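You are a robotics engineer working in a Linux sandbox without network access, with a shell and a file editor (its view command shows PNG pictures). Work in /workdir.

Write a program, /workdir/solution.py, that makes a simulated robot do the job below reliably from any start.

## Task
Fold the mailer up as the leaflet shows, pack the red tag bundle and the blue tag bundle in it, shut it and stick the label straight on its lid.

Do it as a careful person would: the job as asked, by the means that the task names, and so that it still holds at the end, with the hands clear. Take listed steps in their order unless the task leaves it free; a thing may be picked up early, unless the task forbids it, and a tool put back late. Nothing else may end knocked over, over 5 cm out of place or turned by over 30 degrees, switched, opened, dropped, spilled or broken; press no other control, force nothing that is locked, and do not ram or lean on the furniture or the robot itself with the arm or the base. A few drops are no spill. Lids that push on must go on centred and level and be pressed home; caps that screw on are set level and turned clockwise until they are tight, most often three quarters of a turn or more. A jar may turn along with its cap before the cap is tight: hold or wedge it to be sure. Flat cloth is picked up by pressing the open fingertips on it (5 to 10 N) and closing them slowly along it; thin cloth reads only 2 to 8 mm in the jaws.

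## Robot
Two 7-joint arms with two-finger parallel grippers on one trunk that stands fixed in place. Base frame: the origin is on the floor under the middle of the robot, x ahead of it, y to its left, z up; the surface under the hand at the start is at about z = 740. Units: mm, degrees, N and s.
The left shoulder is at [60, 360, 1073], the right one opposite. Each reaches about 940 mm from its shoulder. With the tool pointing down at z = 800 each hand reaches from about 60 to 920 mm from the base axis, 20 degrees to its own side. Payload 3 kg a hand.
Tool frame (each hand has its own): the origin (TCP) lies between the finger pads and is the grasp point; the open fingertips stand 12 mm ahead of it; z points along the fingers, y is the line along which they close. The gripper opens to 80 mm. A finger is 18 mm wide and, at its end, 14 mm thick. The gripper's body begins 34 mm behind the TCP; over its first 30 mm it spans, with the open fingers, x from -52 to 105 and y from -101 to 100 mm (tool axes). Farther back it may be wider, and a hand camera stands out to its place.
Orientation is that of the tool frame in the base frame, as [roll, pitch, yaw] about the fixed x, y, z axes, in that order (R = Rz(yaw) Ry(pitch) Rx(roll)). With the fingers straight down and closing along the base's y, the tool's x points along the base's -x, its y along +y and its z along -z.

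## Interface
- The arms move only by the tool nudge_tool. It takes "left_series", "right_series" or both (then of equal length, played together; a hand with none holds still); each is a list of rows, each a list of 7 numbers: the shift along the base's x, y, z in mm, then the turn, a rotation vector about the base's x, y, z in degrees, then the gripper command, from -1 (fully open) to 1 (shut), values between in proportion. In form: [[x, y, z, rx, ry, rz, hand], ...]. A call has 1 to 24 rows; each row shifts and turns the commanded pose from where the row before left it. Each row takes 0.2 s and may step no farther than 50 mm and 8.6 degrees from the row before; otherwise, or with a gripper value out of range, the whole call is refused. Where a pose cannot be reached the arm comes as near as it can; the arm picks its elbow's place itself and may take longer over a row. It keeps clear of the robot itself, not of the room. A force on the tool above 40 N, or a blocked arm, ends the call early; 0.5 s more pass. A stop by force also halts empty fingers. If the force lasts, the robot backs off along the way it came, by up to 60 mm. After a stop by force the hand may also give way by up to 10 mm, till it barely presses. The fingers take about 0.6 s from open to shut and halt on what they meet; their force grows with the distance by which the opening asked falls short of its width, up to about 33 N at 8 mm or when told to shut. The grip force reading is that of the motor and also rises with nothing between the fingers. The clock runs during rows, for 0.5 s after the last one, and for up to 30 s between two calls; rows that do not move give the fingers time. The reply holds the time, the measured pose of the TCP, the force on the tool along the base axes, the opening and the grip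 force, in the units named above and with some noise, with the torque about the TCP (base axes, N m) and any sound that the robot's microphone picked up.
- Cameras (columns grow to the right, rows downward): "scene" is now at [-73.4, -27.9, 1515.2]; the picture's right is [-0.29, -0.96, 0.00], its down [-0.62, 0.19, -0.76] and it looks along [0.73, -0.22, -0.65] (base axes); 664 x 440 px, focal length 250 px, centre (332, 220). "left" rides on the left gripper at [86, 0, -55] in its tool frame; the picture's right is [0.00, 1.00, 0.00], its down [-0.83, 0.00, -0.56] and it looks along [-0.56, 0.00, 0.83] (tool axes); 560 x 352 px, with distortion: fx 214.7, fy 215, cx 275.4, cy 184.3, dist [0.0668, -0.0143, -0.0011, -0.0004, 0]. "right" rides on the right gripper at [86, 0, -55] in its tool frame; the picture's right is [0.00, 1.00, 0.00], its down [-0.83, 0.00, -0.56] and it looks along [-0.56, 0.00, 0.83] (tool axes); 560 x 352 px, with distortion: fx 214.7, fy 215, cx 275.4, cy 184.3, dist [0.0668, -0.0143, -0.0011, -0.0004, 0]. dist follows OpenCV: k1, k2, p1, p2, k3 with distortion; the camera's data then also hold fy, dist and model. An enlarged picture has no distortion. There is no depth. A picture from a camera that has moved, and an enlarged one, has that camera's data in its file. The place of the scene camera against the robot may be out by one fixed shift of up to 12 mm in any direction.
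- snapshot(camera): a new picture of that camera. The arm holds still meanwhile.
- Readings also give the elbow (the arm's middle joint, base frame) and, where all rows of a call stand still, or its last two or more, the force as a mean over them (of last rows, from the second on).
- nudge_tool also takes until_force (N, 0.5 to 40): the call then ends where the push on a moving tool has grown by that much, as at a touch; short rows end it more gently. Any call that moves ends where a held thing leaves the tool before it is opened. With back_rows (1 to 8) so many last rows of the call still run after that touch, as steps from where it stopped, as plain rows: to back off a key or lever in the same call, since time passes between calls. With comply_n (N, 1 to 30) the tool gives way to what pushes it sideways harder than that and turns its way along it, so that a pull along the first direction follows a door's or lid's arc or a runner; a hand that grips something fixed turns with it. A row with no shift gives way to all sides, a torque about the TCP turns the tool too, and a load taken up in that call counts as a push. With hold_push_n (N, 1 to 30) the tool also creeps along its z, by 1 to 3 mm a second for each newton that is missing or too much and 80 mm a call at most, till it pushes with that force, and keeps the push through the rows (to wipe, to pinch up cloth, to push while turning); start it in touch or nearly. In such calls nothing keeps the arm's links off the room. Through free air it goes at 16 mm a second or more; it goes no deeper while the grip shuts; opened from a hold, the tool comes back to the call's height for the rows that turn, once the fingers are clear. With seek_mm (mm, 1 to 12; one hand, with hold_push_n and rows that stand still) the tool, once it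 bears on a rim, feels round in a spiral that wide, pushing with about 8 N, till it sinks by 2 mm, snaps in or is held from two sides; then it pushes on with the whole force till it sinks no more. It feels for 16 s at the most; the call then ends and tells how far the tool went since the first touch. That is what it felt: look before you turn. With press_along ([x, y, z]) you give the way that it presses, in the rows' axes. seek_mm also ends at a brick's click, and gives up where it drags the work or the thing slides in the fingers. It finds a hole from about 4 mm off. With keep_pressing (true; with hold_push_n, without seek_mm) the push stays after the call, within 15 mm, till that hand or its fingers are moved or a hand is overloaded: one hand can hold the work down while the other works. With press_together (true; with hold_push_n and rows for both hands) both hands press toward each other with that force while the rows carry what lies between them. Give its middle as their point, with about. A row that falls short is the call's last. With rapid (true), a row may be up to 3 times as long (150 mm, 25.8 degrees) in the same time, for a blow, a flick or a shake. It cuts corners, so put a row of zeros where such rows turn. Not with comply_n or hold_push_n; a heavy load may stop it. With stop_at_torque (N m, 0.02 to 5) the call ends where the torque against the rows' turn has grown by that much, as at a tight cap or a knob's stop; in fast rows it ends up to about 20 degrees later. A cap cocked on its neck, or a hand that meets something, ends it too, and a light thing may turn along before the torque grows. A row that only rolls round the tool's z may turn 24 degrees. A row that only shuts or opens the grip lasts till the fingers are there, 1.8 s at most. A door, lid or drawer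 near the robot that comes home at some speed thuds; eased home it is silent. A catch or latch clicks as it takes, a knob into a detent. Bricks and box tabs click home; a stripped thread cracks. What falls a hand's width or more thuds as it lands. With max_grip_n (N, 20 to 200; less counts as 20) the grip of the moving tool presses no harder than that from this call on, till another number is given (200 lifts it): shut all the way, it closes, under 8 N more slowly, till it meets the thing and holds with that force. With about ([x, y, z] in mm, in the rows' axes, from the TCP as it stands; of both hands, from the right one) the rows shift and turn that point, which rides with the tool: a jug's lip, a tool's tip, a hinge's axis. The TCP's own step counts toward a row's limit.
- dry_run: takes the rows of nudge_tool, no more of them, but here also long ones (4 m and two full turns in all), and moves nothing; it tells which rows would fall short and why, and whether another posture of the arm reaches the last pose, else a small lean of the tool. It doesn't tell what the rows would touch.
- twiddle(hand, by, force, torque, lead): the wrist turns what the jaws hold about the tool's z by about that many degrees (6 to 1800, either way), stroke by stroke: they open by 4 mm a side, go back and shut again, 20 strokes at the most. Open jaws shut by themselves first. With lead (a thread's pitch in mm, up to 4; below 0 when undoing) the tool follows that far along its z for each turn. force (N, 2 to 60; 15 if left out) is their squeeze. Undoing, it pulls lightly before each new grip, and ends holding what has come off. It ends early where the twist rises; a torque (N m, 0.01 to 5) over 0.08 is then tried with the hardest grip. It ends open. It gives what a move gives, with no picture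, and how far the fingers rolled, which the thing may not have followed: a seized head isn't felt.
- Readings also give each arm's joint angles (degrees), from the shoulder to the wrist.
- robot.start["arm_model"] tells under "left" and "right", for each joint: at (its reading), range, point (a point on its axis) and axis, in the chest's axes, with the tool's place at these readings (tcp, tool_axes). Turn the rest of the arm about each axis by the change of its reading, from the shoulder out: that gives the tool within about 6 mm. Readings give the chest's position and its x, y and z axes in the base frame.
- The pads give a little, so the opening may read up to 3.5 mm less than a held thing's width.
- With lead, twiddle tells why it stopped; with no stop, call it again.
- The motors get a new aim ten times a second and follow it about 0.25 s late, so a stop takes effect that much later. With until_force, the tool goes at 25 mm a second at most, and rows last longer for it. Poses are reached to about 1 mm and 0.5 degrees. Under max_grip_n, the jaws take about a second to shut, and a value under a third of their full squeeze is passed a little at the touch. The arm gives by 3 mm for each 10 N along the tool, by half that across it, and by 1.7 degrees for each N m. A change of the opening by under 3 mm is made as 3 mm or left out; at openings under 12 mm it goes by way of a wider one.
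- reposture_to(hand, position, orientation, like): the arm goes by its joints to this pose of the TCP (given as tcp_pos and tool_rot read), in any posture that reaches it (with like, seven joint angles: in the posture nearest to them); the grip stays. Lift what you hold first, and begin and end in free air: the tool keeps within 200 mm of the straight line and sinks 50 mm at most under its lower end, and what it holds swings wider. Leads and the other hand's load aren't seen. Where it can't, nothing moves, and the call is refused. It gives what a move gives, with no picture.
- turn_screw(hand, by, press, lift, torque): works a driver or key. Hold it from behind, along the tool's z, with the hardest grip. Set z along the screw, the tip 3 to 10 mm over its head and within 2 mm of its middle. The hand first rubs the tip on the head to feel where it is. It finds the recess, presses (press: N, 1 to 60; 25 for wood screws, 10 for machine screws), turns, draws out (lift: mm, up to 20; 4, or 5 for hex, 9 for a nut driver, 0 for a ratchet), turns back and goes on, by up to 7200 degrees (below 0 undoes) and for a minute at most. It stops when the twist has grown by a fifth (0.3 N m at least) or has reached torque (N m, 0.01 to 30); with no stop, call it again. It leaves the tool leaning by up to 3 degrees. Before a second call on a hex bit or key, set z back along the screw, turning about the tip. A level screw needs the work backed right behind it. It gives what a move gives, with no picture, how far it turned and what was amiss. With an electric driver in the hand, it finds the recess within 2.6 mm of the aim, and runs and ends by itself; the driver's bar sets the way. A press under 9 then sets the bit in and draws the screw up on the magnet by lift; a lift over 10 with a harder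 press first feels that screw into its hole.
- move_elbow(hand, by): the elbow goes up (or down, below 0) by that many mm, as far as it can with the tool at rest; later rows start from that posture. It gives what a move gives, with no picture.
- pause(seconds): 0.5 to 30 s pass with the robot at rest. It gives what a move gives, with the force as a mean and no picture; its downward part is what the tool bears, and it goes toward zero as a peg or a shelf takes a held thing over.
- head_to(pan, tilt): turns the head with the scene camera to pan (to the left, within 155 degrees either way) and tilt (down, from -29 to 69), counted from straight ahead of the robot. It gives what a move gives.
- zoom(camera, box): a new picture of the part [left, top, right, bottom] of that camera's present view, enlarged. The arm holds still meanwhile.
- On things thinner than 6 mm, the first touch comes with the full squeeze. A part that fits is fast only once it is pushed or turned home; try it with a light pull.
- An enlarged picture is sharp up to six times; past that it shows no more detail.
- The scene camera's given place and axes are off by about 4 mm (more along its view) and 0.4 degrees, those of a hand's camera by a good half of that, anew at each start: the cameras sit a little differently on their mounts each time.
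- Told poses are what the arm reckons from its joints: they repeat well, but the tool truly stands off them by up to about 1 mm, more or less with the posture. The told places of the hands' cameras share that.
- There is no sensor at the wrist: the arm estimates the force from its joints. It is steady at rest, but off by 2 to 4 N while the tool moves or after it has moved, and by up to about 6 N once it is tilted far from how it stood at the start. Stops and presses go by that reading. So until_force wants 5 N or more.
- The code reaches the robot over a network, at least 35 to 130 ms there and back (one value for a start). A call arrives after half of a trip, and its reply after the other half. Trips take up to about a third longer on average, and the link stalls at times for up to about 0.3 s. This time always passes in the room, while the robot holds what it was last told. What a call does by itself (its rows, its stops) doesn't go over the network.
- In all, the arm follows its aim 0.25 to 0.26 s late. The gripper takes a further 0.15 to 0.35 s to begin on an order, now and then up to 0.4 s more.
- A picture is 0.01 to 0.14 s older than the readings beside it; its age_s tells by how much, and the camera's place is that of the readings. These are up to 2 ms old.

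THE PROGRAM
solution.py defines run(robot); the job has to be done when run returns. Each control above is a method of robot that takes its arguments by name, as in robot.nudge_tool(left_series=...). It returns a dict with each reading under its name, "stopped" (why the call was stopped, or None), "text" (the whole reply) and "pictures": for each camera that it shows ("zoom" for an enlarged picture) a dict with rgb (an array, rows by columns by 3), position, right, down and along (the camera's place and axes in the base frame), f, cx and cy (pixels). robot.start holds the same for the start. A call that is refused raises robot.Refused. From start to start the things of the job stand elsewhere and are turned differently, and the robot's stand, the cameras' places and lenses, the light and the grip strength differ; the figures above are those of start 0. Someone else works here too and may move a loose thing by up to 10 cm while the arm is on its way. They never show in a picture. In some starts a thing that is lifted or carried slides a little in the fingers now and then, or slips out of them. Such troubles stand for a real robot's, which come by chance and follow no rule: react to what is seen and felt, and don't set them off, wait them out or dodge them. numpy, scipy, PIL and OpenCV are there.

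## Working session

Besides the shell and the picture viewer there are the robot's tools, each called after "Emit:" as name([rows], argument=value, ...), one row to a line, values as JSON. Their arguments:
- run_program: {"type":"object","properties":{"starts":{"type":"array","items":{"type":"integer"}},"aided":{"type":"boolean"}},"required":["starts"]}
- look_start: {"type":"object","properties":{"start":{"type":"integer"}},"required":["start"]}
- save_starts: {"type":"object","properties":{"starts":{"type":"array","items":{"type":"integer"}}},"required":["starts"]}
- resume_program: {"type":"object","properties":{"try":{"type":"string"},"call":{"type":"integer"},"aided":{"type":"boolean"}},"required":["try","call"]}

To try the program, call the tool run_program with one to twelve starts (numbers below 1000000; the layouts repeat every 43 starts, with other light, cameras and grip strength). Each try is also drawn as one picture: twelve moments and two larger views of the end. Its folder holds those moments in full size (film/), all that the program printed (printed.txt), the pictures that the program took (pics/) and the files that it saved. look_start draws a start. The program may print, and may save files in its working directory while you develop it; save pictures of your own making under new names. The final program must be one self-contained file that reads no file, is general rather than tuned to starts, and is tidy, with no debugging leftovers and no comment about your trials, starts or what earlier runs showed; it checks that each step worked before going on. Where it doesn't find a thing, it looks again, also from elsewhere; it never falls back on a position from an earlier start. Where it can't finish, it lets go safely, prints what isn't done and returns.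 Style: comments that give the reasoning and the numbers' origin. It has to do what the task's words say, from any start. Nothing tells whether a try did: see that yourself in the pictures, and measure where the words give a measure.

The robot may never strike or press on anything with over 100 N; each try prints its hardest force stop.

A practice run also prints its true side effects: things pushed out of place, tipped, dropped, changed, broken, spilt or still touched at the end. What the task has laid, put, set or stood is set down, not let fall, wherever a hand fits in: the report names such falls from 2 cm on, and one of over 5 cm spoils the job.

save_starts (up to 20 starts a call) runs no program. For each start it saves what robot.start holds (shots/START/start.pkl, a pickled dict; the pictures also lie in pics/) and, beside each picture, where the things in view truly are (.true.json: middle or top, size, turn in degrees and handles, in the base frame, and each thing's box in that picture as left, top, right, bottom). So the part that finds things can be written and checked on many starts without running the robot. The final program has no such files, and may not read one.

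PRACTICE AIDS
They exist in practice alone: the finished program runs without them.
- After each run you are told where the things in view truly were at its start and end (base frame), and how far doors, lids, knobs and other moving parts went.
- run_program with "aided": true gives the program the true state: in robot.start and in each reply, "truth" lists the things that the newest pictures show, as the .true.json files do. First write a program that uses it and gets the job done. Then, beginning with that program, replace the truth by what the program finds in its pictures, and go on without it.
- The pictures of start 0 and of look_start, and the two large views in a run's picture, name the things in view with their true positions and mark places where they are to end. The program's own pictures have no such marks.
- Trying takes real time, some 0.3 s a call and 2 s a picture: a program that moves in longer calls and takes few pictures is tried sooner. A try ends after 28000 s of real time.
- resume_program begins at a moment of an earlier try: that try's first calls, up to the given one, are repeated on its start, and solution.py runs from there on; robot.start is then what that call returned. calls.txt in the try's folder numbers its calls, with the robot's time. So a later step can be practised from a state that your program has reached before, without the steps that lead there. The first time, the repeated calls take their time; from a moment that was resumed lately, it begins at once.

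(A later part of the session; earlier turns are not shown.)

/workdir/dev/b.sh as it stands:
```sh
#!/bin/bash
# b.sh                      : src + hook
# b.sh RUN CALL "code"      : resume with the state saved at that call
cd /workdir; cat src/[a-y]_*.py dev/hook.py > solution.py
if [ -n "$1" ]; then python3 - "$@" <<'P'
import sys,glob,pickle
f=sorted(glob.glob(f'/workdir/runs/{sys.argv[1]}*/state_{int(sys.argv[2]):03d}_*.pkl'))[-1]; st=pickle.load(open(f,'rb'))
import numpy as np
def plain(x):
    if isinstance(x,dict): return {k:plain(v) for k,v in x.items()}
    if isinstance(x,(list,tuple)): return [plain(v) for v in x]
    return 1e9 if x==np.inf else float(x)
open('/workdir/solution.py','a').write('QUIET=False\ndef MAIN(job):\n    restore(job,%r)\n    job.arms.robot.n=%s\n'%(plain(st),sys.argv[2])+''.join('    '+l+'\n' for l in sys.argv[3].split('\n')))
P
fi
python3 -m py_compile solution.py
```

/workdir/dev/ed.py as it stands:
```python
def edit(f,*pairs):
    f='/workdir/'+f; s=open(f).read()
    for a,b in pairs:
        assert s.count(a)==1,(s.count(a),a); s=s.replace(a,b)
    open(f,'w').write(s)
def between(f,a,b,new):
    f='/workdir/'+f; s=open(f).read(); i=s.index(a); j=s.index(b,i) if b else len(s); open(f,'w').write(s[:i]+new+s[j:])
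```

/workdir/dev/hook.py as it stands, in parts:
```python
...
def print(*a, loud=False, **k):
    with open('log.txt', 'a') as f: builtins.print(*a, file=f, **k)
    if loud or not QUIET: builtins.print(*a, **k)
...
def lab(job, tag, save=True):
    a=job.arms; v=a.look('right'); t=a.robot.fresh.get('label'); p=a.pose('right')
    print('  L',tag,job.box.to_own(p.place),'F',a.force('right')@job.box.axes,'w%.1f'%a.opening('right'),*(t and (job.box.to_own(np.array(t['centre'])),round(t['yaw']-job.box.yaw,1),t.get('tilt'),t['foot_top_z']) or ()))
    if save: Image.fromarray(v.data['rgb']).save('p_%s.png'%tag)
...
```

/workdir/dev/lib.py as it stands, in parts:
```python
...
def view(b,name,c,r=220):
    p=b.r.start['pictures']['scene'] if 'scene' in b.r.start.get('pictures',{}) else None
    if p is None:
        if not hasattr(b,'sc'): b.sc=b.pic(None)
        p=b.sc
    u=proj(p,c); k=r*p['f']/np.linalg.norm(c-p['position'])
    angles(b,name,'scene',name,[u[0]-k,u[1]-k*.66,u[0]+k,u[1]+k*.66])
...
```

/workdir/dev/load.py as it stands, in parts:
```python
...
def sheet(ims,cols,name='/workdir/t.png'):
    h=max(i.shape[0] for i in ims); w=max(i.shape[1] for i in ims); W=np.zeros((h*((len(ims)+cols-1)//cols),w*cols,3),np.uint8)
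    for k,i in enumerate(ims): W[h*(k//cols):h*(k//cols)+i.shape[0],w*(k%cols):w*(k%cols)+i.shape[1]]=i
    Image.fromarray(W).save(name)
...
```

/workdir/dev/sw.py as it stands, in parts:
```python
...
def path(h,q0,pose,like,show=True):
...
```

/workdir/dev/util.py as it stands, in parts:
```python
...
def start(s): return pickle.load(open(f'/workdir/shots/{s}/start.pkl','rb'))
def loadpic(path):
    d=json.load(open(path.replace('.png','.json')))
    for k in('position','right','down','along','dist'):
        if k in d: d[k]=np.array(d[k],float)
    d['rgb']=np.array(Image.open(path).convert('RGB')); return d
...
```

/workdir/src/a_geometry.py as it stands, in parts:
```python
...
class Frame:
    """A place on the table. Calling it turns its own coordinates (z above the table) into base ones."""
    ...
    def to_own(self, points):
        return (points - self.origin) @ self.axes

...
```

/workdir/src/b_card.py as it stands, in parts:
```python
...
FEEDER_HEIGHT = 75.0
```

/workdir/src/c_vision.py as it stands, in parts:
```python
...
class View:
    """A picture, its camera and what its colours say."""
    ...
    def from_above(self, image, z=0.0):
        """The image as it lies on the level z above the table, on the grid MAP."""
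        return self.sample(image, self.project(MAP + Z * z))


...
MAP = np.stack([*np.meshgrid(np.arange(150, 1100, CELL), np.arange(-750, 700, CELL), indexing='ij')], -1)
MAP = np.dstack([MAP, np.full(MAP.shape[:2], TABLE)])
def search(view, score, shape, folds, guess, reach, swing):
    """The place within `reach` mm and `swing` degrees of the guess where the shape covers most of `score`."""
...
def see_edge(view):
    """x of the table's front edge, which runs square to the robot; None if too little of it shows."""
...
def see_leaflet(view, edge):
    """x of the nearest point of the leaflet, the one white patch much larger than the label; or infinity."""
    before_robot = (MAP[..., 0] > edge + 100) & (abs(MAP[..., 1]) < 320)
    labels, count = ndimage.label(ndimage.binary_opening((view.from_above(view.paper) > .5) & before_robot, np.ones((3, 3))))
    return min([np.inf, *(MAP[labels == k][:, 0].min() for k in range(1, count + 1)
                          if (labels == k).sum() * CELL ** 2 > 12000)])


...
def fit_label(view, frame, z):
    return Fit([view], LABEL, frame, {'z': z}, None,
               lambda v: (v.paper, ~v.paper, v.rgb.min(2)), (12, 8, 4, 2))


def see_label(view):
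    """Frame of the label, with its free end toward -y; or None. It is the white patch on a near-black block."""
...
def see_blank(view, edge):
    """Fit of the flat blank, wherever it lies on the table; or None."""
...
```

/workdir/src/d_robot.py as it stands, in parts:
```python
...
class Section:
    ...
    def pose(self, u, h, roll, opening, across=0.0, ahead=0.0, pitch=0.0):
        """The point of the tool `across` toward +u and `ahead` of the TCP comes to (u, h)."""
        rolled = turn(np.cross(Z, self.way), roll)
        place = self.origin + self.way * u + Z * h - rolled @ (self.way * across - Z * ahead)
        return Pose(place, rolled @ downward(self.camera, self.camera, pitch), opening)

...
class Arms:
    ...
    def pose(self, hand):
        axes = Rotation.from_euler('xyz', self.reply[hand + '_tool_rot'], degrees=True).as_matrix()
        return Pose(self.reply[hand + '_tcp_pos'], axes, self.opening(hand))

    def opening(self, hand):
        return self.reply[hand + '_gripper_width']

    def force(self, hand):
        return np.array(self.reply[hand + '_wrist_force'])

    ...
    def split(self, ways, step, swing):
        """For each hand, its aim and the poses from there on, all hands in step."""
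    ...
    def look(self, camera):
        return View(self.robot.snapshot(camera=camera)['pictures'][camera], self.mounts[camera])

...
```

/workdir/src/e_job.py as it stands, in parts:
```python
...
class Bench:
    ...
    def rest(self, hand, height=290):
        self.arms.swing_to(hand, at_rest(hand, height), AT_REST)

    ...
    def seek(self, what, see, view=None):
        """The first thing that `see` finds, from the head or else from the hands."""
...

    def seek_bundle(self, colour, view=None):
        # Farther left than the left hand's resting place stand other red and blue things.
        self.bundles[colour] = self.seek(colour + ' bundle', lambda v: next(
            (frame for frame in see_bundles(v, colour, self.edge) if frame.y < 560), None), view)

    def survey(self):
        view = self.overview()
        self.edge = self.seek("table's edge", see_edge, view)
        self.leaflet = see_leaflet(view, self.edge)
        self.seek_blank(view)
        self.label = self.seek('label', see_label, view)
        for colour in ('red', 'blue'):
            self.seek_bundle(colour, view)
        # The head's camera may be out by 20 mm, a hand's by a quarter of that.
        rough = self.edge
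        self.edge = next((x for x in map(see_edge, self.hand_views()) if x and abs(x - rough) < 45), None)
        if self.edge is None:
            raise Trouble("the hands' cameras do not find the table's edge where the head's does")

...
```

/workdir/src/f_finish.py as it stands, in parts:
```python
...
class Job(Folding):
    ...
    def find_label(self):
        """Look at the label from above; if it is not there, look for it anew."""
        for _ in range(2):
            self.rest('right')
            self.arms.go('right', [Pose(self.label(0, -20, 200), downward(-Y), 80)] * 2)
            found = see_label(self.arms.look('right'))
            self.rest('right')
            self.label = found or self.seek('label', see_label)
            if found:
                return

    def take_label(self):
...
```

View /workdir/t.png

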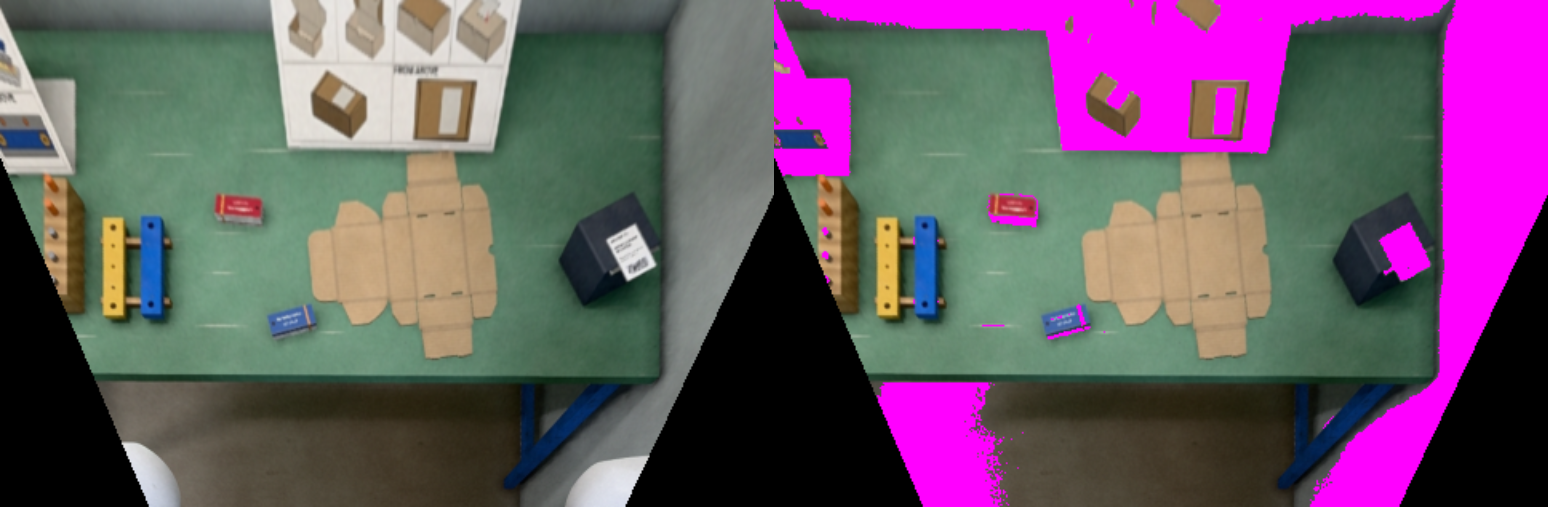

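```bash
cd /workdir; cat > /tmp/e.py <<'E'
import sys; sys.path.insert(0,'/workdir/dev')
from ed import *
between('src/c_vision.py','def see_label(view):','def see_blank(','''def see_label(view, edge):
    """Frame of the label, with its free end toward -y; or None. It is the white oblong on a near-black block."""
    value, paper, other = (view.from_above(image, FEEDER_HEIGHT) for image in (view.value, view.paper, ~view.green))
    paper = cv2.morphologyEx(paper, cv2.MORPH_CLOSE, np.ones((5, 5), np.uint8)) * (MAP[..., 0] > edge)
    around = MAP[:71, :71] - MAP[35, 35]
    mean = lambda image, part: cv2.filter2D(image.astype(np.float32), -1, part / part.sum())
    best, most = None, .45
    for yaw in range(-150, -29, 4):     # the feeder faces whoever works here
        x, y, _ = np.moveaxis(around @ Frame(0, 0, yaw).axes, -1, 0)
        face = (abs(x) < 28) & (abs(y) < 40)
        # The block's top shows beside the label's fixed half and beyond that end.
        parts = [(abs(x - 43) < 10) & (abs(y - 42) < 42), (abs(x + 43) < 10) & (abs(y - 42) < 42),
                 (abs(x) < 53) & (abs(y - 66) < 19)]
        light = mean(value, face) + 1
        score = mean(paper, face) * np.min([mean(other, part) * (1 - mean(value, part) / light) for part in parts], 0)
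        if score.max() > most:
            best, most = Frame(*MAP.reshape(-1, 3)[score.argmax(), :2], yaw), score.max()
    see_label.most = most
    return best and fit_label(view, best, FEEDER_HEIGHT).frame


''')
E
python3 /tmp/e.py; cat > dev/t_lab.py <<'E'
exec(open('/workdir/dev/load.py').read())
import pickle,os,re,time
L=pickle.load(open('/workdir/dev/labels.pkl','rb'))
for f in sorted(glob.glob('/workdir/runs/*/pics/00[56]_zoom.png')):
    run=f.split('/')[3]; s=int(re.search(r'start(\d+)',run).group(1))
    v=View(loadpic(f)); e=see_edge(v); t0=time.time(); l=see_label(v, e)
    t=L[s%43]
    print(run,'edge %.0f'%e,'leaf %.0f'%see_leaflet(v,e), l and np.round(np.array([l.x,l.y,l.yaw])-t), '%.2f'%see_label.most, '%.1fs'%(time.time()-t0))
E
python3 dev/t_lab.py
```

```text
151_start18 edge 396 leaf 786 [ 4.  6. -0.] 0.77 2.2s
151_start33 edge 392 leaf 834 [-1.  7. -0.] 0.75 2.2s
151_start41 edge 341 leaf 813 [-2. -5. -0.] 0.76 2.0s
151_start8 edge 294 leaf 786 [-1. -2. -0.] 0.77 2.4s
153_start14 edge 403 leaf 840 [ 9. -0. -1.] 0.73 2.1s
153_start17 edge 492 leaf 933 [ 2. -5. -1.] 0.74 2.1s
153_start22 edge 294 leaf 762 [10. -7. -0.] 0.73 2.0s
153_start3 edge 397 leaf 849 [2. 0. 0.] 0.79 2.0s
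156_start20 edge 397 leaf 822 [ 10. -11.   0.] 0.70 2.5s
156_start23 edge 467 leaf 897 [ 9.  1. -0.] 0.80 2.3s
156_start33 edge 392 leaf 834 [-1.  7. -0.] 0.75 2.2s
156_start35 edge 443 leaf 906 [  6. -14.  -1.] 0.77 2.2s
156_start37 edge 444 leaf 894 [-0. -5. -1.] 0.76 2.2s
156_start42 edge 357 leaf 813 [ 16. -13.  -0.] 0.76 2.2s
162_start12 edge 508 leaf 924 [20. -6.  0.] 0.77 2.1s
162_start16 edge 344 leaf 780 [ 5. -4.  0.] 0.75 2.0s
162_start27 edge 292 leaf 675 [-1. -3. -0.] 0.78 2.0s
162_start40 edge 303 leaf 708 [ 8. -2. -1.] 0.72 2.0s
162_start42 edge 357 leaf 813 [ 16. -13.  -0.] 0.76 2.0s
162_start49 edge 291 leaf 762 [-0.  2.  0.] 0.82 2.0s
175_start56 edge 490 leaf 933 [-3. 17.  1.] 0.78 2.0s
175_start63 edge 401 leaf 822 [ 5.  2. -0.] 0.73 2.1s
175_start66 edge 445 leaf 894 [ 4.  1. -0.] 0.75 2.1s
175_start72 edge 448 leaf 912 [ 7. -1. -1.] 0.72 2.1s
175_start78 edge 450 leaf 909 [ 7. -7. -1.] 0.68 2.2s
175_start80 edge 436 leaf 885 [-4.  9. -0.] 0.72 2.2s
```

```bash
cd /workdir; cat > dev/t_lab3.py <<'E'
exec(open('/workdir/dev/load.py').read())
import pickle,os,re,time,random
L=pickle.load(open('/workdir/dev/labels.pkl','rb'))
part=int(sys.argv[1]); fs=[]
for d in sorted(glob.glob('/workdir/runs/1[5-7]*')):
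    sv=glob.glob(d+'/state_*_survey.pkl')
    if not sv or not os.path.exists(d+'/pics'): continue
    e=pickle.load(open(sv[0],'rb'))['edge']; P=sorted(glob.glob(d+'/pics/*t.png'))
    num=lambda f:int(os.path.basename(f)[:3])
    fs+=[(f,e,'early') for f in P if 0<num(f)<14]
    for st in glob.glob(d+'/state_*_find_label.pkl'):
        c=int(os.path.basename(st)[6:9]); 
        fs+=[(f,e,'find') for f in P if 'right' in f and abs(np.array(json.load(open(f[:-3]+'json'))['position'])[2]-995)<3 and num(f)>200][:1]
for f,e,k in fs[part::2]:
    run=f.split('/')[3]; s=int(re.search(r'start(\d+)',run).group(1))
    v=View(loadpic(f)); l=see_label(v, e); t=L[s%43]
    if l or k=='find' or see_label.most>.45: print(run,os.path.basename(f),k, l and np.round(np.array([l.x,l.y,l.yaw])-t,1), '%.2f'%see_label.most)
print(len(fs[part::2]))
E
(python3 dev/t_lab3.py 0 > /tmp/o0 &  python3 dev/t_lab3.py 1 > /tmp/o1; wait); cat /tmp/o0 /tmp/o1 | sort
```

```text
151_start18 339_right.png find [-0.4  4.5  0.7] 0.71
151_start33 009_left.png early [-20.2  12.9  83.6] 0.50
151_start41 009_left.png early [-19.5  27.4  70.7] 0.49
151_start41 405_right.png find [-0.3  0.1 -0. ] 0.70
151_start8 009_left.png early [0.7 2.9 6.4] 0.51
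151_start8 343_right.png find [-1.2 -0.7  0.7] 0.72
153_start14 404_right.png find [-1.7 -0.4 -0.1] 0.69
153_start17 357_right.png find [-0.4 -3.2 -0.1] 0.71
153_start22 013_left.png early [-269.3  660.9   46.5] 0.52
153_start22 355_right.png find [ 0.  -2.2 -0.2] 0.64
156_start23 364_right.png find [ 0.9  0.9 -0.2] 0.76
156_start33 009_left.png early [-20.1  14.4  81.6] 0.50
156_start33 392_right.png find [-0.3  0.  -0.2] 0.73
156_start35 432_right.png find [ 2.1 -2.3  0.2] 0.72
156_start37 340_right.png find [-0.4 -2.   0.1] 0.69
162_start12 366_right.png find [-0.1  0.4  0.5] 0.75
162_start12 366_right.png find [-0.1  0.4  0.5] 0.75
162_start12 366_right.png find [-0.1  0.4  0.5] 0.75
162_start12 366_right.png find [-0.1  0.4  0.5] 0.75
162_start16 013_left.png early [-190.6  612.2  -39.5] 0.50
162_start16 330_right.png find [ 0.4 -0.   0.3] 0.67
162_start27 394_right.png find [ 0.1 -2.1  0.1] 0.68
162_start40 362_right.png find [ 2.4 -0.  -0.5] 0.66
162_start42 373_right.png find [0.3 0.4 0.2] 0.70
175_start56 348_right.png find [-1.  -3.3  0.5] 0.76
175_start63 406_right.png find [2.5 2.2 1. ] 0.67
175_start66 360_right.png find [-1.9 -1.2 -0. ] 0.72
175_start72 360_right.png find [1.2 2.8 0. ] 0.66
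175_start80 360_right.png find [-1.4  1.9 -0.1] 0.70
34
35
```

```bash
cd /workdir; cat > /tmp/e.py <<'E'
import sys; sys.path.insert(0,'/workdir/dev')
from ed import *
edit('src/c_vision.py',("    see_label.most = most\n",""),
("    best, most = None, .45\n    for yaw in range(-150, -29, 4):","    best, most = None, .57      # the label scores about 0.7, other white things beside dark ones up to 0.5\n    for yaw in range(-150, -29, 4):"),
("    paper = cv2.morphologyEx(paper, cv2.MORPH_CLOSE, np.ones((5, 5), np.uint8)) * (MAP[..., 0] > edge)\n",
 "    paper = cv2.morphologyEx(paper, cv2.MORPH_CLOSE, np.ones((5, 5), np.uint8))     # closes over print\n    paper *= (MAP[..., 0] > edge) & (MAP[..., 1] < 0)       # on the table, and on the right hand's side\n"))
edit('src/e_job.py',("        self.label = self.seek('label', see_label, view)\n","        self.seek_label(view)\n"),
("    def seek_bundle(self, colour, view=None):","    def seek_label(self, view=None):\n        self.label = self.seek('label', lambda v: see_label(v, self.edge), view)\n\n    def seek_bundle(self, colour, view=None):"))
edit('src/f_finish.py',("""            found = see_label(self.arms.look('right'))
            self.rest('right')
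            self.label = found or self.seek('label', see_label)
            if found:
                return
""","""            found = see_label(self.arms.look('right'), self.edge)
            self.rest('right')
            if found:
                self.label = found
                return
            self.seek_label()
"""))
E
python3 /tmp/e.py; ls runs/175_start56/state* | tail -22; tail -22 runs/175_start56/log.txt | cut -c1-220
```

```text
runs/175_start56/state_262_take_bundle.pkl
runs/175_start56/state_265_measure.pkl
runs/175_start56/state_268_measure.pkl
runs/175_start56/state_270_measure.pkl
runs/175_start56/state_275_pack.pkl
runs/175_start56/state_277_fill.pkl
runs/175_start56/state_277_measure.pkl
runs/175_start56/state_281_measure.pkl
runs/175_start56/state_282_put_back.pkl
runs/175_start56/state_282_set_wings.pkl
runs/175_start56/state_285_unmoved.pkl
runs/175_start56/state_286_anchor.pkl
runs/175_start56/state_298_shut.pkl
runs/175_start56/state_302_find_label.pkl
runs/175_start56/state_310_take_label.pkl
runs/175_start56/state_313_measure.pkl
runs/175_start56/state_314_sight_label.pkl
runs/175_start56/state_317_bring_label.pkl
runs/175_start56/state_317_unmoved.pkl
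runs/175_start56/state_322_stick_label.pkl
runs/175_start56/state_325_measure.pkl
runs/175_start56/state_335_measure.pkl
277 fill
  281 measure r err -1.0,0.4,0.2 n294 b0.00 RW~88 LW~90 L~-14 | BW=91 FW=90 LIW=89 LLW=89 LWT=90 L=-12 RIW=89 RLW=88 ROW=90 RWT=90 TF=58
282 put_back
282 set_wings
  285 unmoved r True
286 anchor
298 shut 90
  302 find_label -1.1,0.1,-0.4
310 take_label q [ -4.  40.  11.  90. -61.  77. -10.]
  313 measure l err -0.0,1.6,0.0 n350 b0.00  | BW=91 FW=90 LWT=90 L=92 RBE=90 RFE=90 RIW=90 RLW=89 ROW=90 RWT=90 TF=88
  314 sight_label (0.3, -7.6) turned -1.5 n52 [-28.  13.  47. 132.  51.  38. -24.] [ 201. -367. 1367.]
  317 unmoved r True
317 bring_label
322 stick_label
  325 measure r err -1.7,0.3,0.3 n209 b0.00  | BW=91 FW=89 LWT=90 L=92 RBE=90 RFE=90 RIW=90 RLW=89 ROW=90 RWT=90 TF=88
  335 measure r err -1.7,-0.0,0.3 n208 b0.00  | BW=91 FW=89 LWT=90 L=92 RBE=90 RFE=90 RIW=90 RLW=89 ROW=90 RWT=90 TF=88
TROUBLE 336 the label does not lie straight in its place [('smooth_label', 1658)]
left [-461.4 -284.9  289.9] [ 0.4  1.1 -0.6] 79.5 [-17. -18.   2. 145.   1.  54. -16.]
right [335.8 -22.2 289.6] [ 1.6  0.  -0.2] 55.8 [ -4. -21.   3. 147.   1.  54.  -2.]
RBE=90 RFE=90 RIW=90 RLW=89 ROW=90 RWT=90
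RBE=90 RFE=90 RIW=90 RLW=89 ROW=90 RWT=90
RBE=90 RFE=90 RIW=90 RLW=89 ROW=90 RWT=90
```

```bash
cd /workdir; cat >> dev/hook.py <<'E'
def trace_label_rows(job, n=3):
    arms = job.arms; f = arms.call; c = [0]
    def w(control, **k):
        if control != 'nudge_tool' or 'right_series' not in k: return f(control, **k)
        for i in range(0, len(k['right_series']), n):
            r = f(control, **{**k, 'right_series': k['right_series'][i:i + n]}); c[0] += 1
            lab(job, 'r%02d' % c[0])
            if r['stopped']: break
        return r
    arms.call = w
E
dev/b.sh 175_start56 310 "res=job.bring_label(); job.bring_label=lambda: res
trace_label_rows(job,3); job.stick_label()"
```

```text
(no output)
```

Emit:
resume_program(try="runs/175_start56", call=310, aided=true)

```text
start 56: the program ran to its end; ended at 686 s after 47 calls; force stops 0; side effects: none; picture: runs/176_start56/film.png
truly, at the start (base frame, mm): mailer middle [601.0, -265.0, 741.0], turned -90.0 degrees; red tag bundle middle [561.0, 92.0, 748.0], turned 62.0 degrees; mailer inside top [605.0, -265.0, 743.0], turned -90.0 degrees; blue tag bundle middle [674.0, 244.0, 748.0], turned -38.0 degrees; label middle [753.0, -452.0, 815.0], turned -121.0 degrees; mailer left inner wall middle [602.0, -85.0, 741.0], turned to 0.0 degrees (shut 90.0, open 0.0); mailer right front ear middle [520.0, -373.0, 741.0], turned to -0.0 degrees (shut 90.0, open 0.0); head plate middle [690.0, 347.0, 758.0], turned 0.0 degrees; mailer left wall top middle [602.0, -116.0, 741.0], turned to 0.0 degrees (shut 90.0, open 0.0); mailer front wall middle [519.0, -265.0, 741.0], turned to 0.0 degrees (shut 90.0, open 0.0); mailer left outer wall middle [602.0, -148.0, 741.0],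 turned to -0.0 degrees (shut 90.0, open 0.0); plate rest middle [690.0, 386.0, 746.0], turned -90.0 degrees; mailer right outer wall middle [601.0, -382.0, 741.0], turned to -0.0 degrees (shut 90.0, open 0.0); mailer left front ear middle [521.0, -156.0, 741.0], turned to -0.0 degrees (shut 90.0, open 0.0); mailer left back ear middle [683.0, -157.0, 741.0], turned to 0.0 degrees (shut 90.0, open 0.0); mailer right wall top middle [601.0, -414.0, 741.0], turned to 0.0 degrees (shut 90.0, open 0.0)
truly, at the end (base frame, mm): label middle [592.0, -74.0, 798.0], turned -111.0 degrees; mailer lid middle [599.0, -55.0, 796.0], turned to 91.3 degrees (shut 90.0, open 0.0); mailer right wall top middle [570.0, -136.0, 799.0], turned to 89.8 degrees (shut 90.0, open 0.0); mailer front wall middle [547.0, -37.0, 770.0], turned to 89.2 degrees (shut 90.0, open 0.0); mailer tuck flap middle [550.0, -38.0, 769.0], turned to 88.3 degrees (shut 90.0, open 0.0); mailer right lid wing middle [573.0, -128.0, 775.0], turned to 88.9 degrees (shut 90.0, open 0.0); mailer right inner wall middle [571.0, -132.0, 771.0], turned to 89.5 degrees (shut 90.0, open 0.0); mailer right outer wall middle [569.0, -139.0, 770.0], turned to 89.5 degrees (shut 90.0, open 0.0); mailer left wall top middle [627.0, 25.0, 799.0], turned to 90.1 degrees (shut 90.0, open 0.0); mailer back wall middle [649.0, -73.0, 770.0], turned to 91.2 degrees (shut 90.0, open 0.0); mailer left lid wing middle [625.0, 17.0, 775.0], turned to 89.2 degrees (shut 90.0, open 0.0); mailer left outer wall middle [628.0, 28.0, 770.0], turned to 89.5 degrees (shut 90.0, open 0.0); stripper plate middle [690.0, 425.0, 756.0], turned 0.0 degrees; plate rest middle [690.0, 386.0, 746.0], turned -90.0 degrees; head plate middle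 [690.0, 347.0, 758.0], turned 0.0 degrees; punch block middle [725.0, 520.0, 762.0], turned -90.0 degrees
truly, parts that move: mailer left inner wall turns from 90 (shut) to 0 (open) degrees: 0 at the start, -2.3 to 98.8 on the way, 89.1 at the end; mailer right front ear turns from 90 (shut) to 0 (open) degrees: -0 at the start, -68.4 to 143.1 on the way, 89.5 at the end; mailer left wall top turns from 90 (shut) to 0 (open) degrees: 0 at the start, -2.7 to 99.4 on the way, 90.1 at the end; mailer front wall turns from 90 (shut) to 0 (open) degrees: 0 at the start, 0 to 160.2 on the way, 89.2 at the end; mailer left outer wall turns from 90 (shut) to 0 (open) degrees: -0 at the start, -5.9 to 90.5 on the way, 89.5 at the end; mailer right outer wall turns from 90 (shut) to 0 (open) degrees: -0 at the start, -5.1 to 90.4 on the way, 89.5 at the end; mailer left front ear turns from 90 (shut) to 0 (open) degrees: -0 at the start, -68.4 to 151.2 on the way, 89.5 at the end; mailer left back ear turns from 90 (shut) to 0 (open) degrees: 0 at the start, -1.2 to 132.2 on the way, 89.5 at the end
  313 measure l err -0.6,1.9,0.0 n330 b0.00  | BW=91 FW=90 LWT=90 L=92 RBE=90 RFE=90 RIW=90 RLW=89 ROW=90 RWT=90 TF=88
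  314 sight_label (0.3, -7.9) turned -1.5 n52 [-28.  13.  46. 132.  51.  37. -24.] [ 201. -367. 1368.]
  317 unmoved r True
317 bring_label
  L r01 [ 21.5 -19.  126.3] F [3.1 1.1 7. ] w0.3 [ 20.5  11.3 103. ] -1.0 38 [817.0, 869.0]
  L r02 [ 21.1 -18.8 117.7] F [2.9 1.5 7. ] w0.3 [20.5 11.3 94. ] -1.0 38 [808.0, 860.0]
  L r03 [ 20.9 -19.7 109.5] F [2.5 2.  7.4] w0.3 [19.9 10.  86. ] -1.0 38 [800.0, 852.0]
  L r04 [ 20.9 -23.4 104.7] F [1.8 1.2 6.7] w0.3 [19.6  7.8 83. ] -1.0 34 [799.0, 847.0]
  L r05 [ 20.8 -26.2  99. ] F [2.7 0.8 8.5] w0.3 [19.9  6.8 80. ] -1.0 29 [800.0, 841.0]
  L r06 [ 21.4 -28.8  93.8] F [3.3 0.9 7.6] w0.3 [20.2  5.9 78. ] -1.0 24 [800.0, 836.0]
  L r07 [ 20.6 -29.6  86.9] F [3.  0.1 6.6] w0.3 [19.3  5.6 75. ] -1.0 18 [800.0, 830.0]
  L r08 [ 21.4 -25.7  82.8] F [ 1.2 -1.2  5.3] w0.3 [19.3  8.7 73. ] -1.0 8 [799.0, 827.0]
  L r09 [ 21.7 -21.   86.1] F [ 1.8 -0.2  5. ] w12.3 [19.9 10.  72. ] -1.0 10 [799.0, 826.0]
  L r10 [ 21.4 -13.8  91.9] F [ 0.9 -0.   5.4] w30.3 [19.9 10.  73. ] -1.0 9 [799.0, 827.0]
  L r11 [ 21.3 -13.2  88.8] F [2.4 0.7 5.2] w30.3 [18.9  9.7 72. ] -1.0 8 [799.0, 825.0]
  L r12 [ 20.8 -12.4  83.3] F [ 2.1 -0.6  5. ] w33.3 [19.3  8.7 71. ] -1.0 5 [799.0, 823.0]
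  L r13 [ 20.8 -11.3  77.7] F [1.2 0.3 5.3] w38.4 [19.3  8.7 70. ] -1.0 3 [799.0, 822.0]
  L r14 [20.7 -9.9 77.5] F [ 3.2 -0.6 16.5] w38.1 [18.9  9.7 70. ] -1.0 1 [798.0, 822.0]
  L r15 [ 20.1 -13.1  77.9] F [ 1.1  3.2 15. ] w49.5 [18.6  7.4 59. ] -1.0 1 [797.0, 801.0]
  L r16 [ 19.9 -17.   78.2] F [ 1.8  3.5 13.4] w58.2 [18.6  7.4 59. ] -1.0 1 [797.0, 801.0]
  L r17 [ 19.7 -21.4  78.3] F [ 1.7  4.9 13.6] w67.8 [18.3  8.4 59. ] -1.0 1 [797.0, 801.0]
  L r18 [ 19.8 -23.2  78.2] F [ 3.   4.5 13.5] w71.4 [18.6  7.4 59. ] -1.0 1 [797.0, 801.0]
  L r19 [ 20.6 -25.9 128.3] F [ 1.6 -0.2  2.5] w70.8 [18.   6.2 58. ] -2.0 3 [796.0, 800.0]
  L r20 [ 19.6 -26.4 158. ] F [1.4 0.4 2.2] w70.8 [18.   6.2 58. ] -2.0 3 [796.0, 800.0]
357 stick_label
```

```bash
cd /workdir; grep -H "sight_label\|END lid\|find_label" runs/1[5-7]*/log.txt | cut -c1-130 | sed 's/runs\///; s/\/log.txt//'
```

```text
150_start8:  315 find_label -0.1,0.5,-0.8
151_start18:  293 find_label 0.8,0.7,-0.7
151_start18:END lid 91.5 label 21.8,-2.2,-0.5 [796.0, 800.0]
151_start41:  358 find_label -1.1,-0.8,-0.0
151_start41:END lid 91.5 label 21.9,-0.2,-0.2 [796.0, 800.0]
151_start8:  297 find_label -0.0,0.1,-0.7
151_start8:END lid 91.5 label 21.0,-4.3,0.2 [797.0, 800.0]
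153_start14:  356 find_label 1.1,1.7,0.2
153_start14:END lid 91.5 label 19.9,0.5,-2.1 [797.0, 800.0]
153_start17:  311 find_label -1.2,0.4,0.2
153_start22:  309 find_label -0.6,1.2,0.0
153_start22:END lid 91.5 label 19.7,-1.3,0.1 [796.0, 800.0]
154_start3:  336 find_label 2.3,-1.7,-0.8
154_start3:END lid 91.5 label 20.8,1.3,-0.7 [797.0, 800.0]
155_start17:END lid 91.5 label 19.0,-0.1,0.1 [796.0, 800.0]
156_start23:  318 find_label -1.0,-1.5,0.2
156_start33:  344 find_label 1.4,-0.9,0.2
156_start33:END lid 91.5 label 21.8,0.6,0.5 [796.0, 800.0]
156_start35:  384 find_label -1.0,-1.0,-0.3
156_start37:  294 find_label -1.5,0.3,-0.2
159_start37:  294 find_label -1.1,0.8,-0.2
159_start37:END lid 91.5 label 22.1,0.4,-0.6 [796.0, 800.0]
160_start37:  294 find_label -1.2,0.6,-0.2
162_start12:  320 find_label 0.7,-1.9,-0.4
162_start12:  326 find_label 0.4,-2.0,-0.5
162_start12:  332 find_label 0.9,-2.1,-0.4
162_start12:  338 find_label 0.6,-2.0,-0.4
162_start16:  285 find_label -2.4,0.0,-0.4
162_start16:END lid 91.5 label 19.0,0.9,0.0 [797.0, 800.0]
162_start27:  347 find_label 0.3,1.1,-0.2
162_start27:END lid 91.5 label 22.8,-1.6,-0.7 [796.0, 800.0]
162_start40:  316 find_label 0.4,-2.7,0.5
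162_start42:  328 find_label 2.0,-0.8,-0.2
162_start42:END lid 91.5 label 23.4,0.3,-0.4 [796.0, 800.0]
163_start40:  316 find_label 0.4,-2.7,0.6
166_start40:  316 find_label 0.8,-2.9,0.5
166_start40:  328 sight_label (10.5, -0.3) turned -13.3 n52 [ 46.  -9. -22. 153.  66.  36. -32.] [ 101. -361. 1397.]
167_start40:  329 sight_label (0.3, -9.3) turned 0.3 n50 [ 44.  -9. -20. 153.  67.  36. -32.] [ 101. -359. 1397.]
167_start40:END lid 91.5 label 21.0,4.1,1.8 [796.0, 800.0]
168_start40:  316 find_label 0.8,-2.9,0.5
168_start40:  328 sight_label (10.5, 0.7) turned -13.1 n52 [ 45.  -9. -21. 153.  67.  36. -32.] [ 101. -360. 1397.]
168_start40:END lid 91.5 label 21.9,-1.2,0.1 [796.0, 800.0]
169_start12:  320 find_label 0.8,-1.9,-0.4
169_start12:  332 sight_label (-9.4, -0.3) turned 13.2 n38 [ 45.  -8. -21. 153.  67.  36. -32.] [ 102. -360. 1397.]
169_start12:END lid 91.5 label 20.0,-2.6,0.1 [796.0, 800.0]
170_start49:  356 find_label 1.1,0.1,-0.5
170_start49:TROUBLE 364 the right arm finds no way to its next place [('go_on', 1797), ('stick_label', 1627), ('bring
171_start49:TROUBLE 365 the right arm finds no way to its next place [('stick_label', 1628), ('bring_label', 1614), (
175_start56:  302 find_label -1.1,0.1,-0.4
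175_start56:  314 sight_label (0.3, -7.6) turned -1.5 n52 [-28.  13.  47. 132.  51.  38. -24.] [ 201. -367. 1367.]
175_start63:  358 find_label 0.9,-1.7,-0.7
175_start63:  370 sight_label (1.3, -6.5) turned -1.9 n48 [ 40.  -4. -17. 148.  66.  39. -33.] [ 118. -343. 1394.]
175_start63:END lid 91.5 label 18.8,-1.1,-1.1 [796.0, 800.0]
175_start66:  314 find_label 0.3,-0.7,0.1
175_start66:  326 sight_label (3.4, 4.4) turned -1.0 n49 [-27.   4.  47. 140.  62.  40. -31.] [ 157. -342. 1384.]
175_start66:END lid 91.5 label 19.1,-2.4,-0.2 [796.0, 800.0]
175_start72:  314 find_label -0.3,-1.5,0.3
175_start72:  326 sight_label (-0.3, 0.6) turned 1.4 n52 [-26.   4.  46. 140.  61.  40. -30.] [ 160. -343. 1383.]
175_start72:END lid 91.5 label 23.2,-1.3,-0.8 [796.0, 800.0]
175_start80:  314 find_label 0.6,1.3,0.0
175_start80:  326 sight_label (2.7, 0.3) turned -0.4 n50 [-27.   5.  47. 140.  61.  40. -30.] [ 160. -343. 1384.]
175_start80:END lid 91.5 label 19.9,-1.0,-0.5 [796.0, 800.0]
176_start56:  314 sight_label (0.3, -7.9) turned -1.5 n52 [-28.  13.  46. 132.  51.  37. -24.] [ 201. -367. 1368.]
```

```bash
cd /workdir; cat >> dev/hook.py <<'E'
def trace_take(job, n=2):
    arms = job.arms; f = arms.call; c = [0]; T0 = {}
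    def w(control, **k):
        if control != 'nudge_tool' or 'right_series' not in k: return f(control, **k)
        for i in range(0, len(k['right_series']), n):
            r = f(control, **{**k, 'right_series': k['right_series'][i:i + n]}); c[0] += 1
            v = arms.look('right'); t = arms.robot.fresh.get('label'); p = arms.pose('right'); L = job.label
            print('  T', c[0], L.to_own(p.place), 'F', arms.force('right') @ L.axes, 'w%.1f' % arms.opening('right'), *(t and (L.to_own(np.array(t['centre'])), round(t['yaw'] - L.yaw), t.get('tilt'), t['foot_top_z'], t.get('size')) or ()))
            Image.fromarray(v.data['rgb']).save('p_k%02d.png' % c[0])
            if r['stopped']: break
        return r
    arms.call = w
E
dev/b.sh 175_start56 302 "job.find_label=lambda: None
trace_take(job,2); job.take_label(); del job.arms.call; job.sight_label()"
```

```text
(no output)
```

Emit:
resume_program(try="runs/175_start56", call=302, aided=true)

```text
start 56: the program ran to its end; ended at 668 s after 53 calls; force stops 0; side effects: order label is still touched; picture: runs/177_start56/film.png
truly, at the start (base frame, mm): mailer middle [601.0, -265.0, 741.0], turned -90.0 degrees; red tag bundle middle [561.0, 92.0, 748.0], turned 62.0 degrees; mailer inside top [605.0, -265.0, 743.0], turned -90.0 degrees; blue tag bundle middle [674.0, 244.0, 748.0], turned -38.0 degrees; label middle [753.0, -452.0, 815.0], turned -121.0 degrees; mailer left inner wall middle [602.0, -85.0, 741.0], turned to 0.0 degrees (shut 90.0, open 0.0); mailer right front ear middle [520.0, -373.0, 741.0], turned to -0.0 degrees (shut 90.0, open 0.0); head plate middle [690.0, 347.0, 758.0], turned 0.0 degrees; mailer left wall top middle [602.0, -116.0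, 741.0], turned to 0.0 degrees (shut 90.0, open 0.0); mailer front wall middle [519.0, -265.0, 741.0], turned to 0.0 degrees (shut 90.0, open 0.0); mailer left outer wall middle [602.0, -148.0, 741.0], turned to -0.0 degrees (shut 90.0, open 0.0); plate rest middle [690.0, 386.0, 746.0], turned -90.0 degrees; mailer right outer wall middle [601.0, -382.0, 741.0], turned to -0.0 degrees (shut 90.0, open 0.0); mailer left front ear middle [521.0, -156.0, 741.0], turned to -0.0 degrees (shut 90.0, open 0.0); mailer left back ear middle [683.0, -157.0, 741.0], turned to 0.0 degrees (shut 90.0, open 0.0); mailer right wall top middle [601.0, -414.0, 741.0], turned to 0.0 degrees (shut 90.0, open 0.0)
truly, at the end (base frame, mm): mailer middle [594.0, -55.0, 741.0], turned -109.0 degrees; label middle [588.0, -113.0, 915.0], turned 147.0 degrees; mailer right wall top middle [566.0, -136.0, 799.0], turned to 89.8 degrees (shut 90.0, open 0.0); mailer right lid wing middle [570.0, -129.0, 775.0], turned to 88.9 degrees (shut 90.0, open 0.0); mailer lid middle [594.0, -56.0, 796.0], turned to 91.5 degrees (shut 90.0, open 0.0); mailer right inner wall middle [568.0, -132.0, 771.0], turned to 89.5 degrees (shut 90.0, open 0.0); mailer right outer wall middle [565.0, -139.0, 770.0], turned to 89.5 degrees (shut 90.0, open 0.0); mailer right front ear middle [537.0, -126.0, 769.0], turned to 89.5 degrees (shut 90.0, open 0.0); mailer tuck flap middle [545.0, -39.0, 769.0], turned to 88.0 degrees (shut 90.0, open 0.0); mailer front wall middle [543.0, -38.0, 770.0], turned to 89.5 degrees (shut 90.0, open 0.0); mailer back wall middle [645.0, -73.0, 770.0], turned to 91.0 degrees (shut 90.0, open 0.0); mailer left wall top middle [622.0, 25.0, 799.0], turned to 90.1 degrees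 (shut 90.0, open 0.0); mailer left lid wing middle [620.0, 17.0, 775.0], turned to 89.2 degrees (shut 90.0, open 0.0); mailer left inner wall middle [620.0, 22.0, 771.0], turned to 89.1 degrees (shut 90.0, open 0.0); mailer left outer wall middle [623.0, 28.0, 770.0], turned to 89.5 degrees (shut 90.0, open 0.0); hole punch middle [636.0, 520.0, 770.0], turned -90.0 degrees
truly, parts that move: mailer left inner wall turns from 90 (shut) to 0 (open) degrees: 0 at the start, -2.3 to 98.8 on the way, 89.1 at the end; mailer right front ear turns from 90 (shut) to 0 (open) degrees: -0 at the start, -68.4 to 143.1 on the way, 89.5 at the end; mailer left wall top turns from 90 (shut) to 0 (open) degrees: 0 at the start, -2.7 to 99.4 on the way, 90.1 at the end; mailer front wall turns from 90 (shut) to 0 (open) degrees: 0 at the start, 0 to 160.2 on the way, 89.5 at the end; mailer left outer wall turns from 90 (shut) to 0 (open) degrees: -0 at the start, -5.9 to 90.5 on the way, 89.5 at the end; mailer right outer wall turns from 90 (shut) to 0 (open) degrees: -0 at the start, -5.1 to 90.4 on the way, 89.5 at the end; mailer left front ear turns from 90 (shut) to 0 (open) degrees: -0 at the start, -68.4 to 151.2 on the way, 89.5 at the end; mailer left back ear turns from 90 (shut) to 0 (open) degrees: 0 at the start, -1.2 to 132.2 on the way, 89.5 at the end
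.1 75. ] 0 0 [814.0, 816.0] [60.0, 85.0, 0.0]
  T 3 [  0.1 -28.5  83.4] F [ 0.8 -0.3  4.7] w60.0 [-1.1  0.1 75. ] 0 0 [814.0, 816.0] [60.0, 85.0, 0.0]
  T 4 [  0.  -16.   83.3] F [1.9 0.4 4.1] w60.0 [-1.1  0.1 75. ] 0 0 [814.0, 816.0] [60.0, 85.0, 0.0]
  T 5 [ -0.3 -17.3  90.7] F [1.3 0.5 3.5] w60.0 [-1.1  0.1 75. ] 0 0 [815.0, 816.0] [60.0, 85.0, 0.0]
  T 6 [ -0.3 -17.   98.2] F [2.  0.6 3.4] w60.0 [-1.1  0.1 78. ] 0 0 [815.0, 821.0] [60.0, 85.0, 0.0]
  T 7 [ -0.1 -13.1 105.3] F [1.9 0.9 4.3] w60.0 [-0.8  1.5 83. ] 0 0 [815.0, 830.0] [60.0, 85.0, 0.0]
  T 8 [ -0.1  -8.9 111.6] F [ 1.1 -0.1  3.7] w60.0 [-0.9  3.7 86. ] 0 0 [815.0, 836.0] [60.0, 85.0, 0.0]
  T 9 [  0.4  -3.  115.6] F [1.7 0.7 4.8] w60.0 [-1.6  6.8 88. ] 0 0 [815.0, 840.0] [60.0, 85.0, 0.0]
  T 10 [  0.1  -9.5 111.6] F [1.6 1.  4.2] w44.1 [-1.6  6.8 88. ] 0 0 [815.0, 840.0] [60.0, 85.0, 0.0]
  T 11 [ -0.8 -16.9 107.9] F [1.5 1.4 4.4] w27.9 [-1.6  6.8 88. ] 0 0 [815.0, 840.0] [60.0, 85.0, 0.0]
  T 12 [  0.1 -23.9 103.6] F [1.6 0.8 5.1] w12.0 [-1.6  6.8 88. ] 0 0 [815.0, 840.0] [60.0, 85.0, 0.0]
  T 13 [ -0.5 -28.1 100.8] F [0.1 3.5 4.8] w0.3 [-0.7  7.3 88. ] 1 0 [815.0, 840.0] [60.0, 85.0, 0.0]
  T 14 [ -0.4 -28.2 100.6] F [-0.3  3.7  4.9] w0.3 [-1.6  6.8 88. ] 1 1 [815.0, 840.0] [60.0, 85.0, 0.0]
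  T 15 [ -0.4 -28.2 100.7] F [0.  3.7 5. ] w0.3 [-1.6  6.8 88. ] 1 0 [815.0, 840.0] [60.0, 85.0, 0.0]
  T 16 [  0.  -34.6 105.1] F [0.4 0.3 3. ] w0.3 [-0.2  0.6 90. ] 1 9 [815.0, 845.0] [60.0, 85.0, 0.0]
  T 17 [ -0.  -34.8 112.2] F [ 1.5 -0.9  3.5] w0.3 [-0.6 -0.8 93. ] 1 24 [815.0, 852.0] [60.0, 85.0, 0.0]
  T 18 [  0.2 -30.2 120.3] F [2.  0.7 4.1] w0.3 [-0.4  2.8 97. ] 0 30 [815.0, 860.0] [60.0, 85.0, 0.0]
  T 19 [  0.1 -24.9 127.7] F [1.9 0.9 4. ] w0.3 [ -0.2   6.4 101. ] 0 38 [815.0, 867.0] [60.0, 85.0, 0.0]
  T 20 [ -0.4 -19.1 134. ] F [1.1 0.7 4.3] w0.3 [ -1.4  10.4 104. ] 1 44 [815.0, 873.0] [60.0, 85.0, 0.0]
  T 21 [ -0.  -12.7 140.7] F [2.4 1.  3.4] w0.3 [ -0.7  13.1 108. ] 1 54 [815.0, 880.0] [60.0, 85.0, 0.0]
  T 22 [ -0.1 -23.1 157.2] F [2.2 1.3 6.4] w0.3 [ -0.4  -3.  119. ] 1 63 [821.0, 897.0] [60.0, 85.0, 0.0]
  T 23 [ -0.1 -27.8 166.5] F [2.5 1.4 5.1] w0.3 [ -0.5  -8.8 128. ] 1 63 [830.0, 906.0] [60.0, 85.0, 0.0]
351 take_label q [ -2.  40.  10.  90. -61.  76. -10.]
  354 measure l err -0.6,1.9,0.1 n333 b0.00  | BW=91 FW=90 LWT=90 L=92 RBE=90 RFE=90 RIW=90 RLW=89 ROW=90 RWT=90 TF=88
  355 sight_label (0.8, -2.5) turned 0.3 n51 [-29.  14.  48. 132.  51.  37. -24.] [ 202. -369. 1367.]
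```

```bash
cd /workdir; ls runs/175_start56/pics | tail -24 | grep png | tr '\n' ' '; tail -30 runs/175_start56/calls.txt | tr '\n' ';'; ls runs/175_start56/film; python3 - <<'E'
exec(open('/workdir/dev/load.py').read())
fs=sorted(glob.glob('/workdir/runs/175_start56/pics/*.png'))[-8:-3]
sheet([np.array(Image.open(f).convert('RGB')) for f in fs]+[np.array(Image.open('/workdir/runs/175_start56/p_sight.png'))],3)
E
```

```text
330_right.png 344_right.png 348_right.png 351_right.png 357_right.png 360_left.png 365_right.png 373_right.png 384_right.png 386_scene.png 387_left.png 388_right.png 310 641.7 s snapshot;311 645.1 s reposture_to;312 649.0 s nudge_tool;313 649.1 s snapshot;314 652.3 s reposture_to;315 656.0 s reposture_to;316 657.2 s nudge_tool;317 657.3 s snapshot;318 658.3 s nudge_tool;319 663.1 s nudge_tool;320 667.6 s nudge_tool;321 671.1 s nudge_tool;322 672.4 s nudge_tool;323 674.6 s reposture_to;324 675.7 s pause;325 675.8 s snapshot;326 677.7 s nudge_tool;327 681.0 s nudge_tool;328 682.0 s nudge_tool;329 685.4 s nudge_tool;330 687.2 s nudge_tool;331 690.5 s nudge_tool;332 691.6 s nudge_tool;333 695.0 s nudge_tool;334 696.6 s nudge_tool;335 696.6 s snapshot;336 698.8 s reposture_to;337 698.9 s snapshot;338 699.1 s snapshot;339 699.4 s snapshot;00_0s.png
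01_34s.png
02_62s.png
03_99s.png
04_126s.png
05_181s.png
06_231s.png
07_327s.png
08_405s.png
09_561s.png
10_657s.png
11_699s.png
```

View /workdir/t.png

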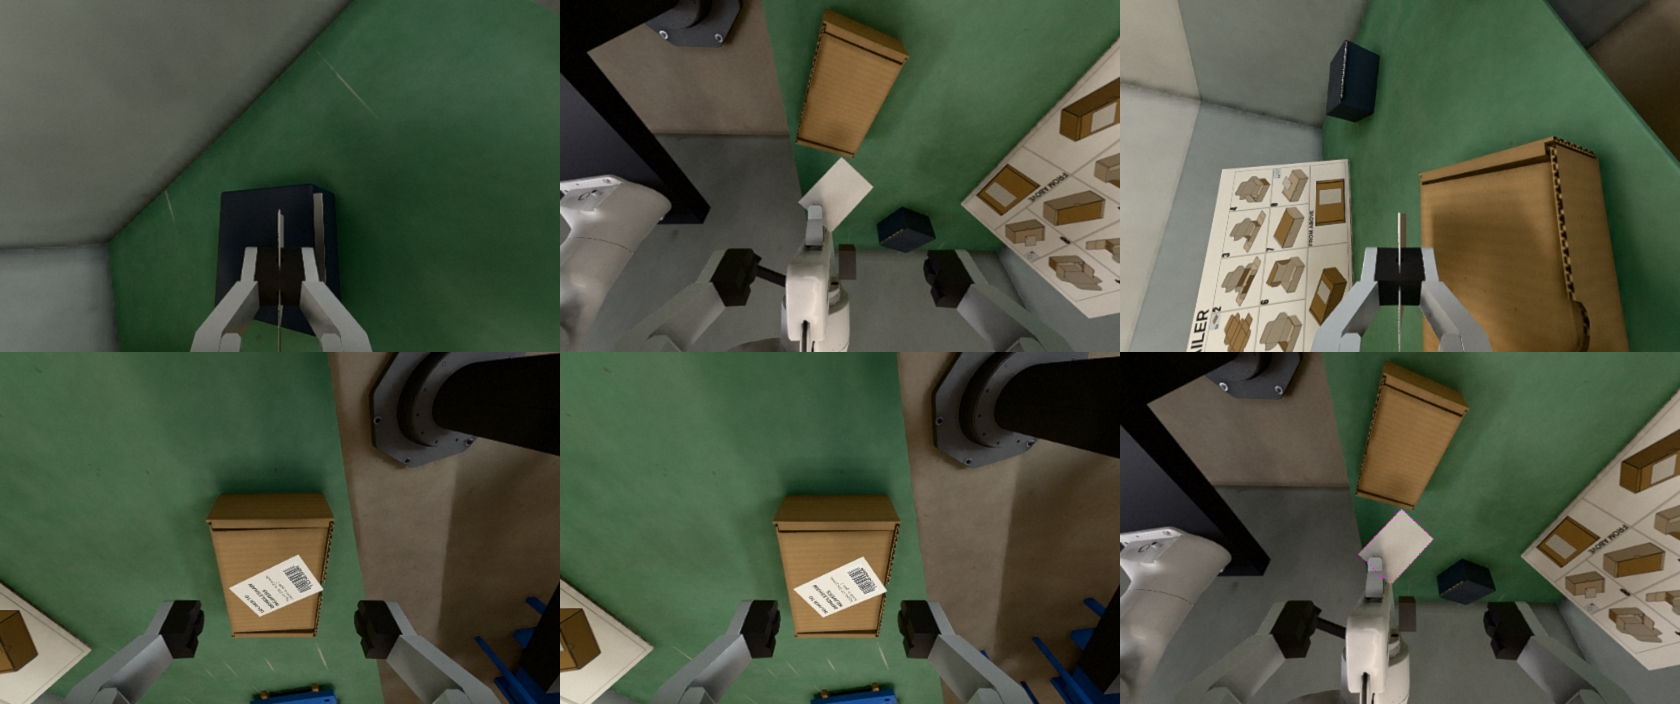

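```bash
cd /workdir; dev/b.sh 175_start56 310 "res=job.bring_label(); job.bring_label=lambda: res
trace_label(job); job.stick_label()"
```

```text
(no output)
```

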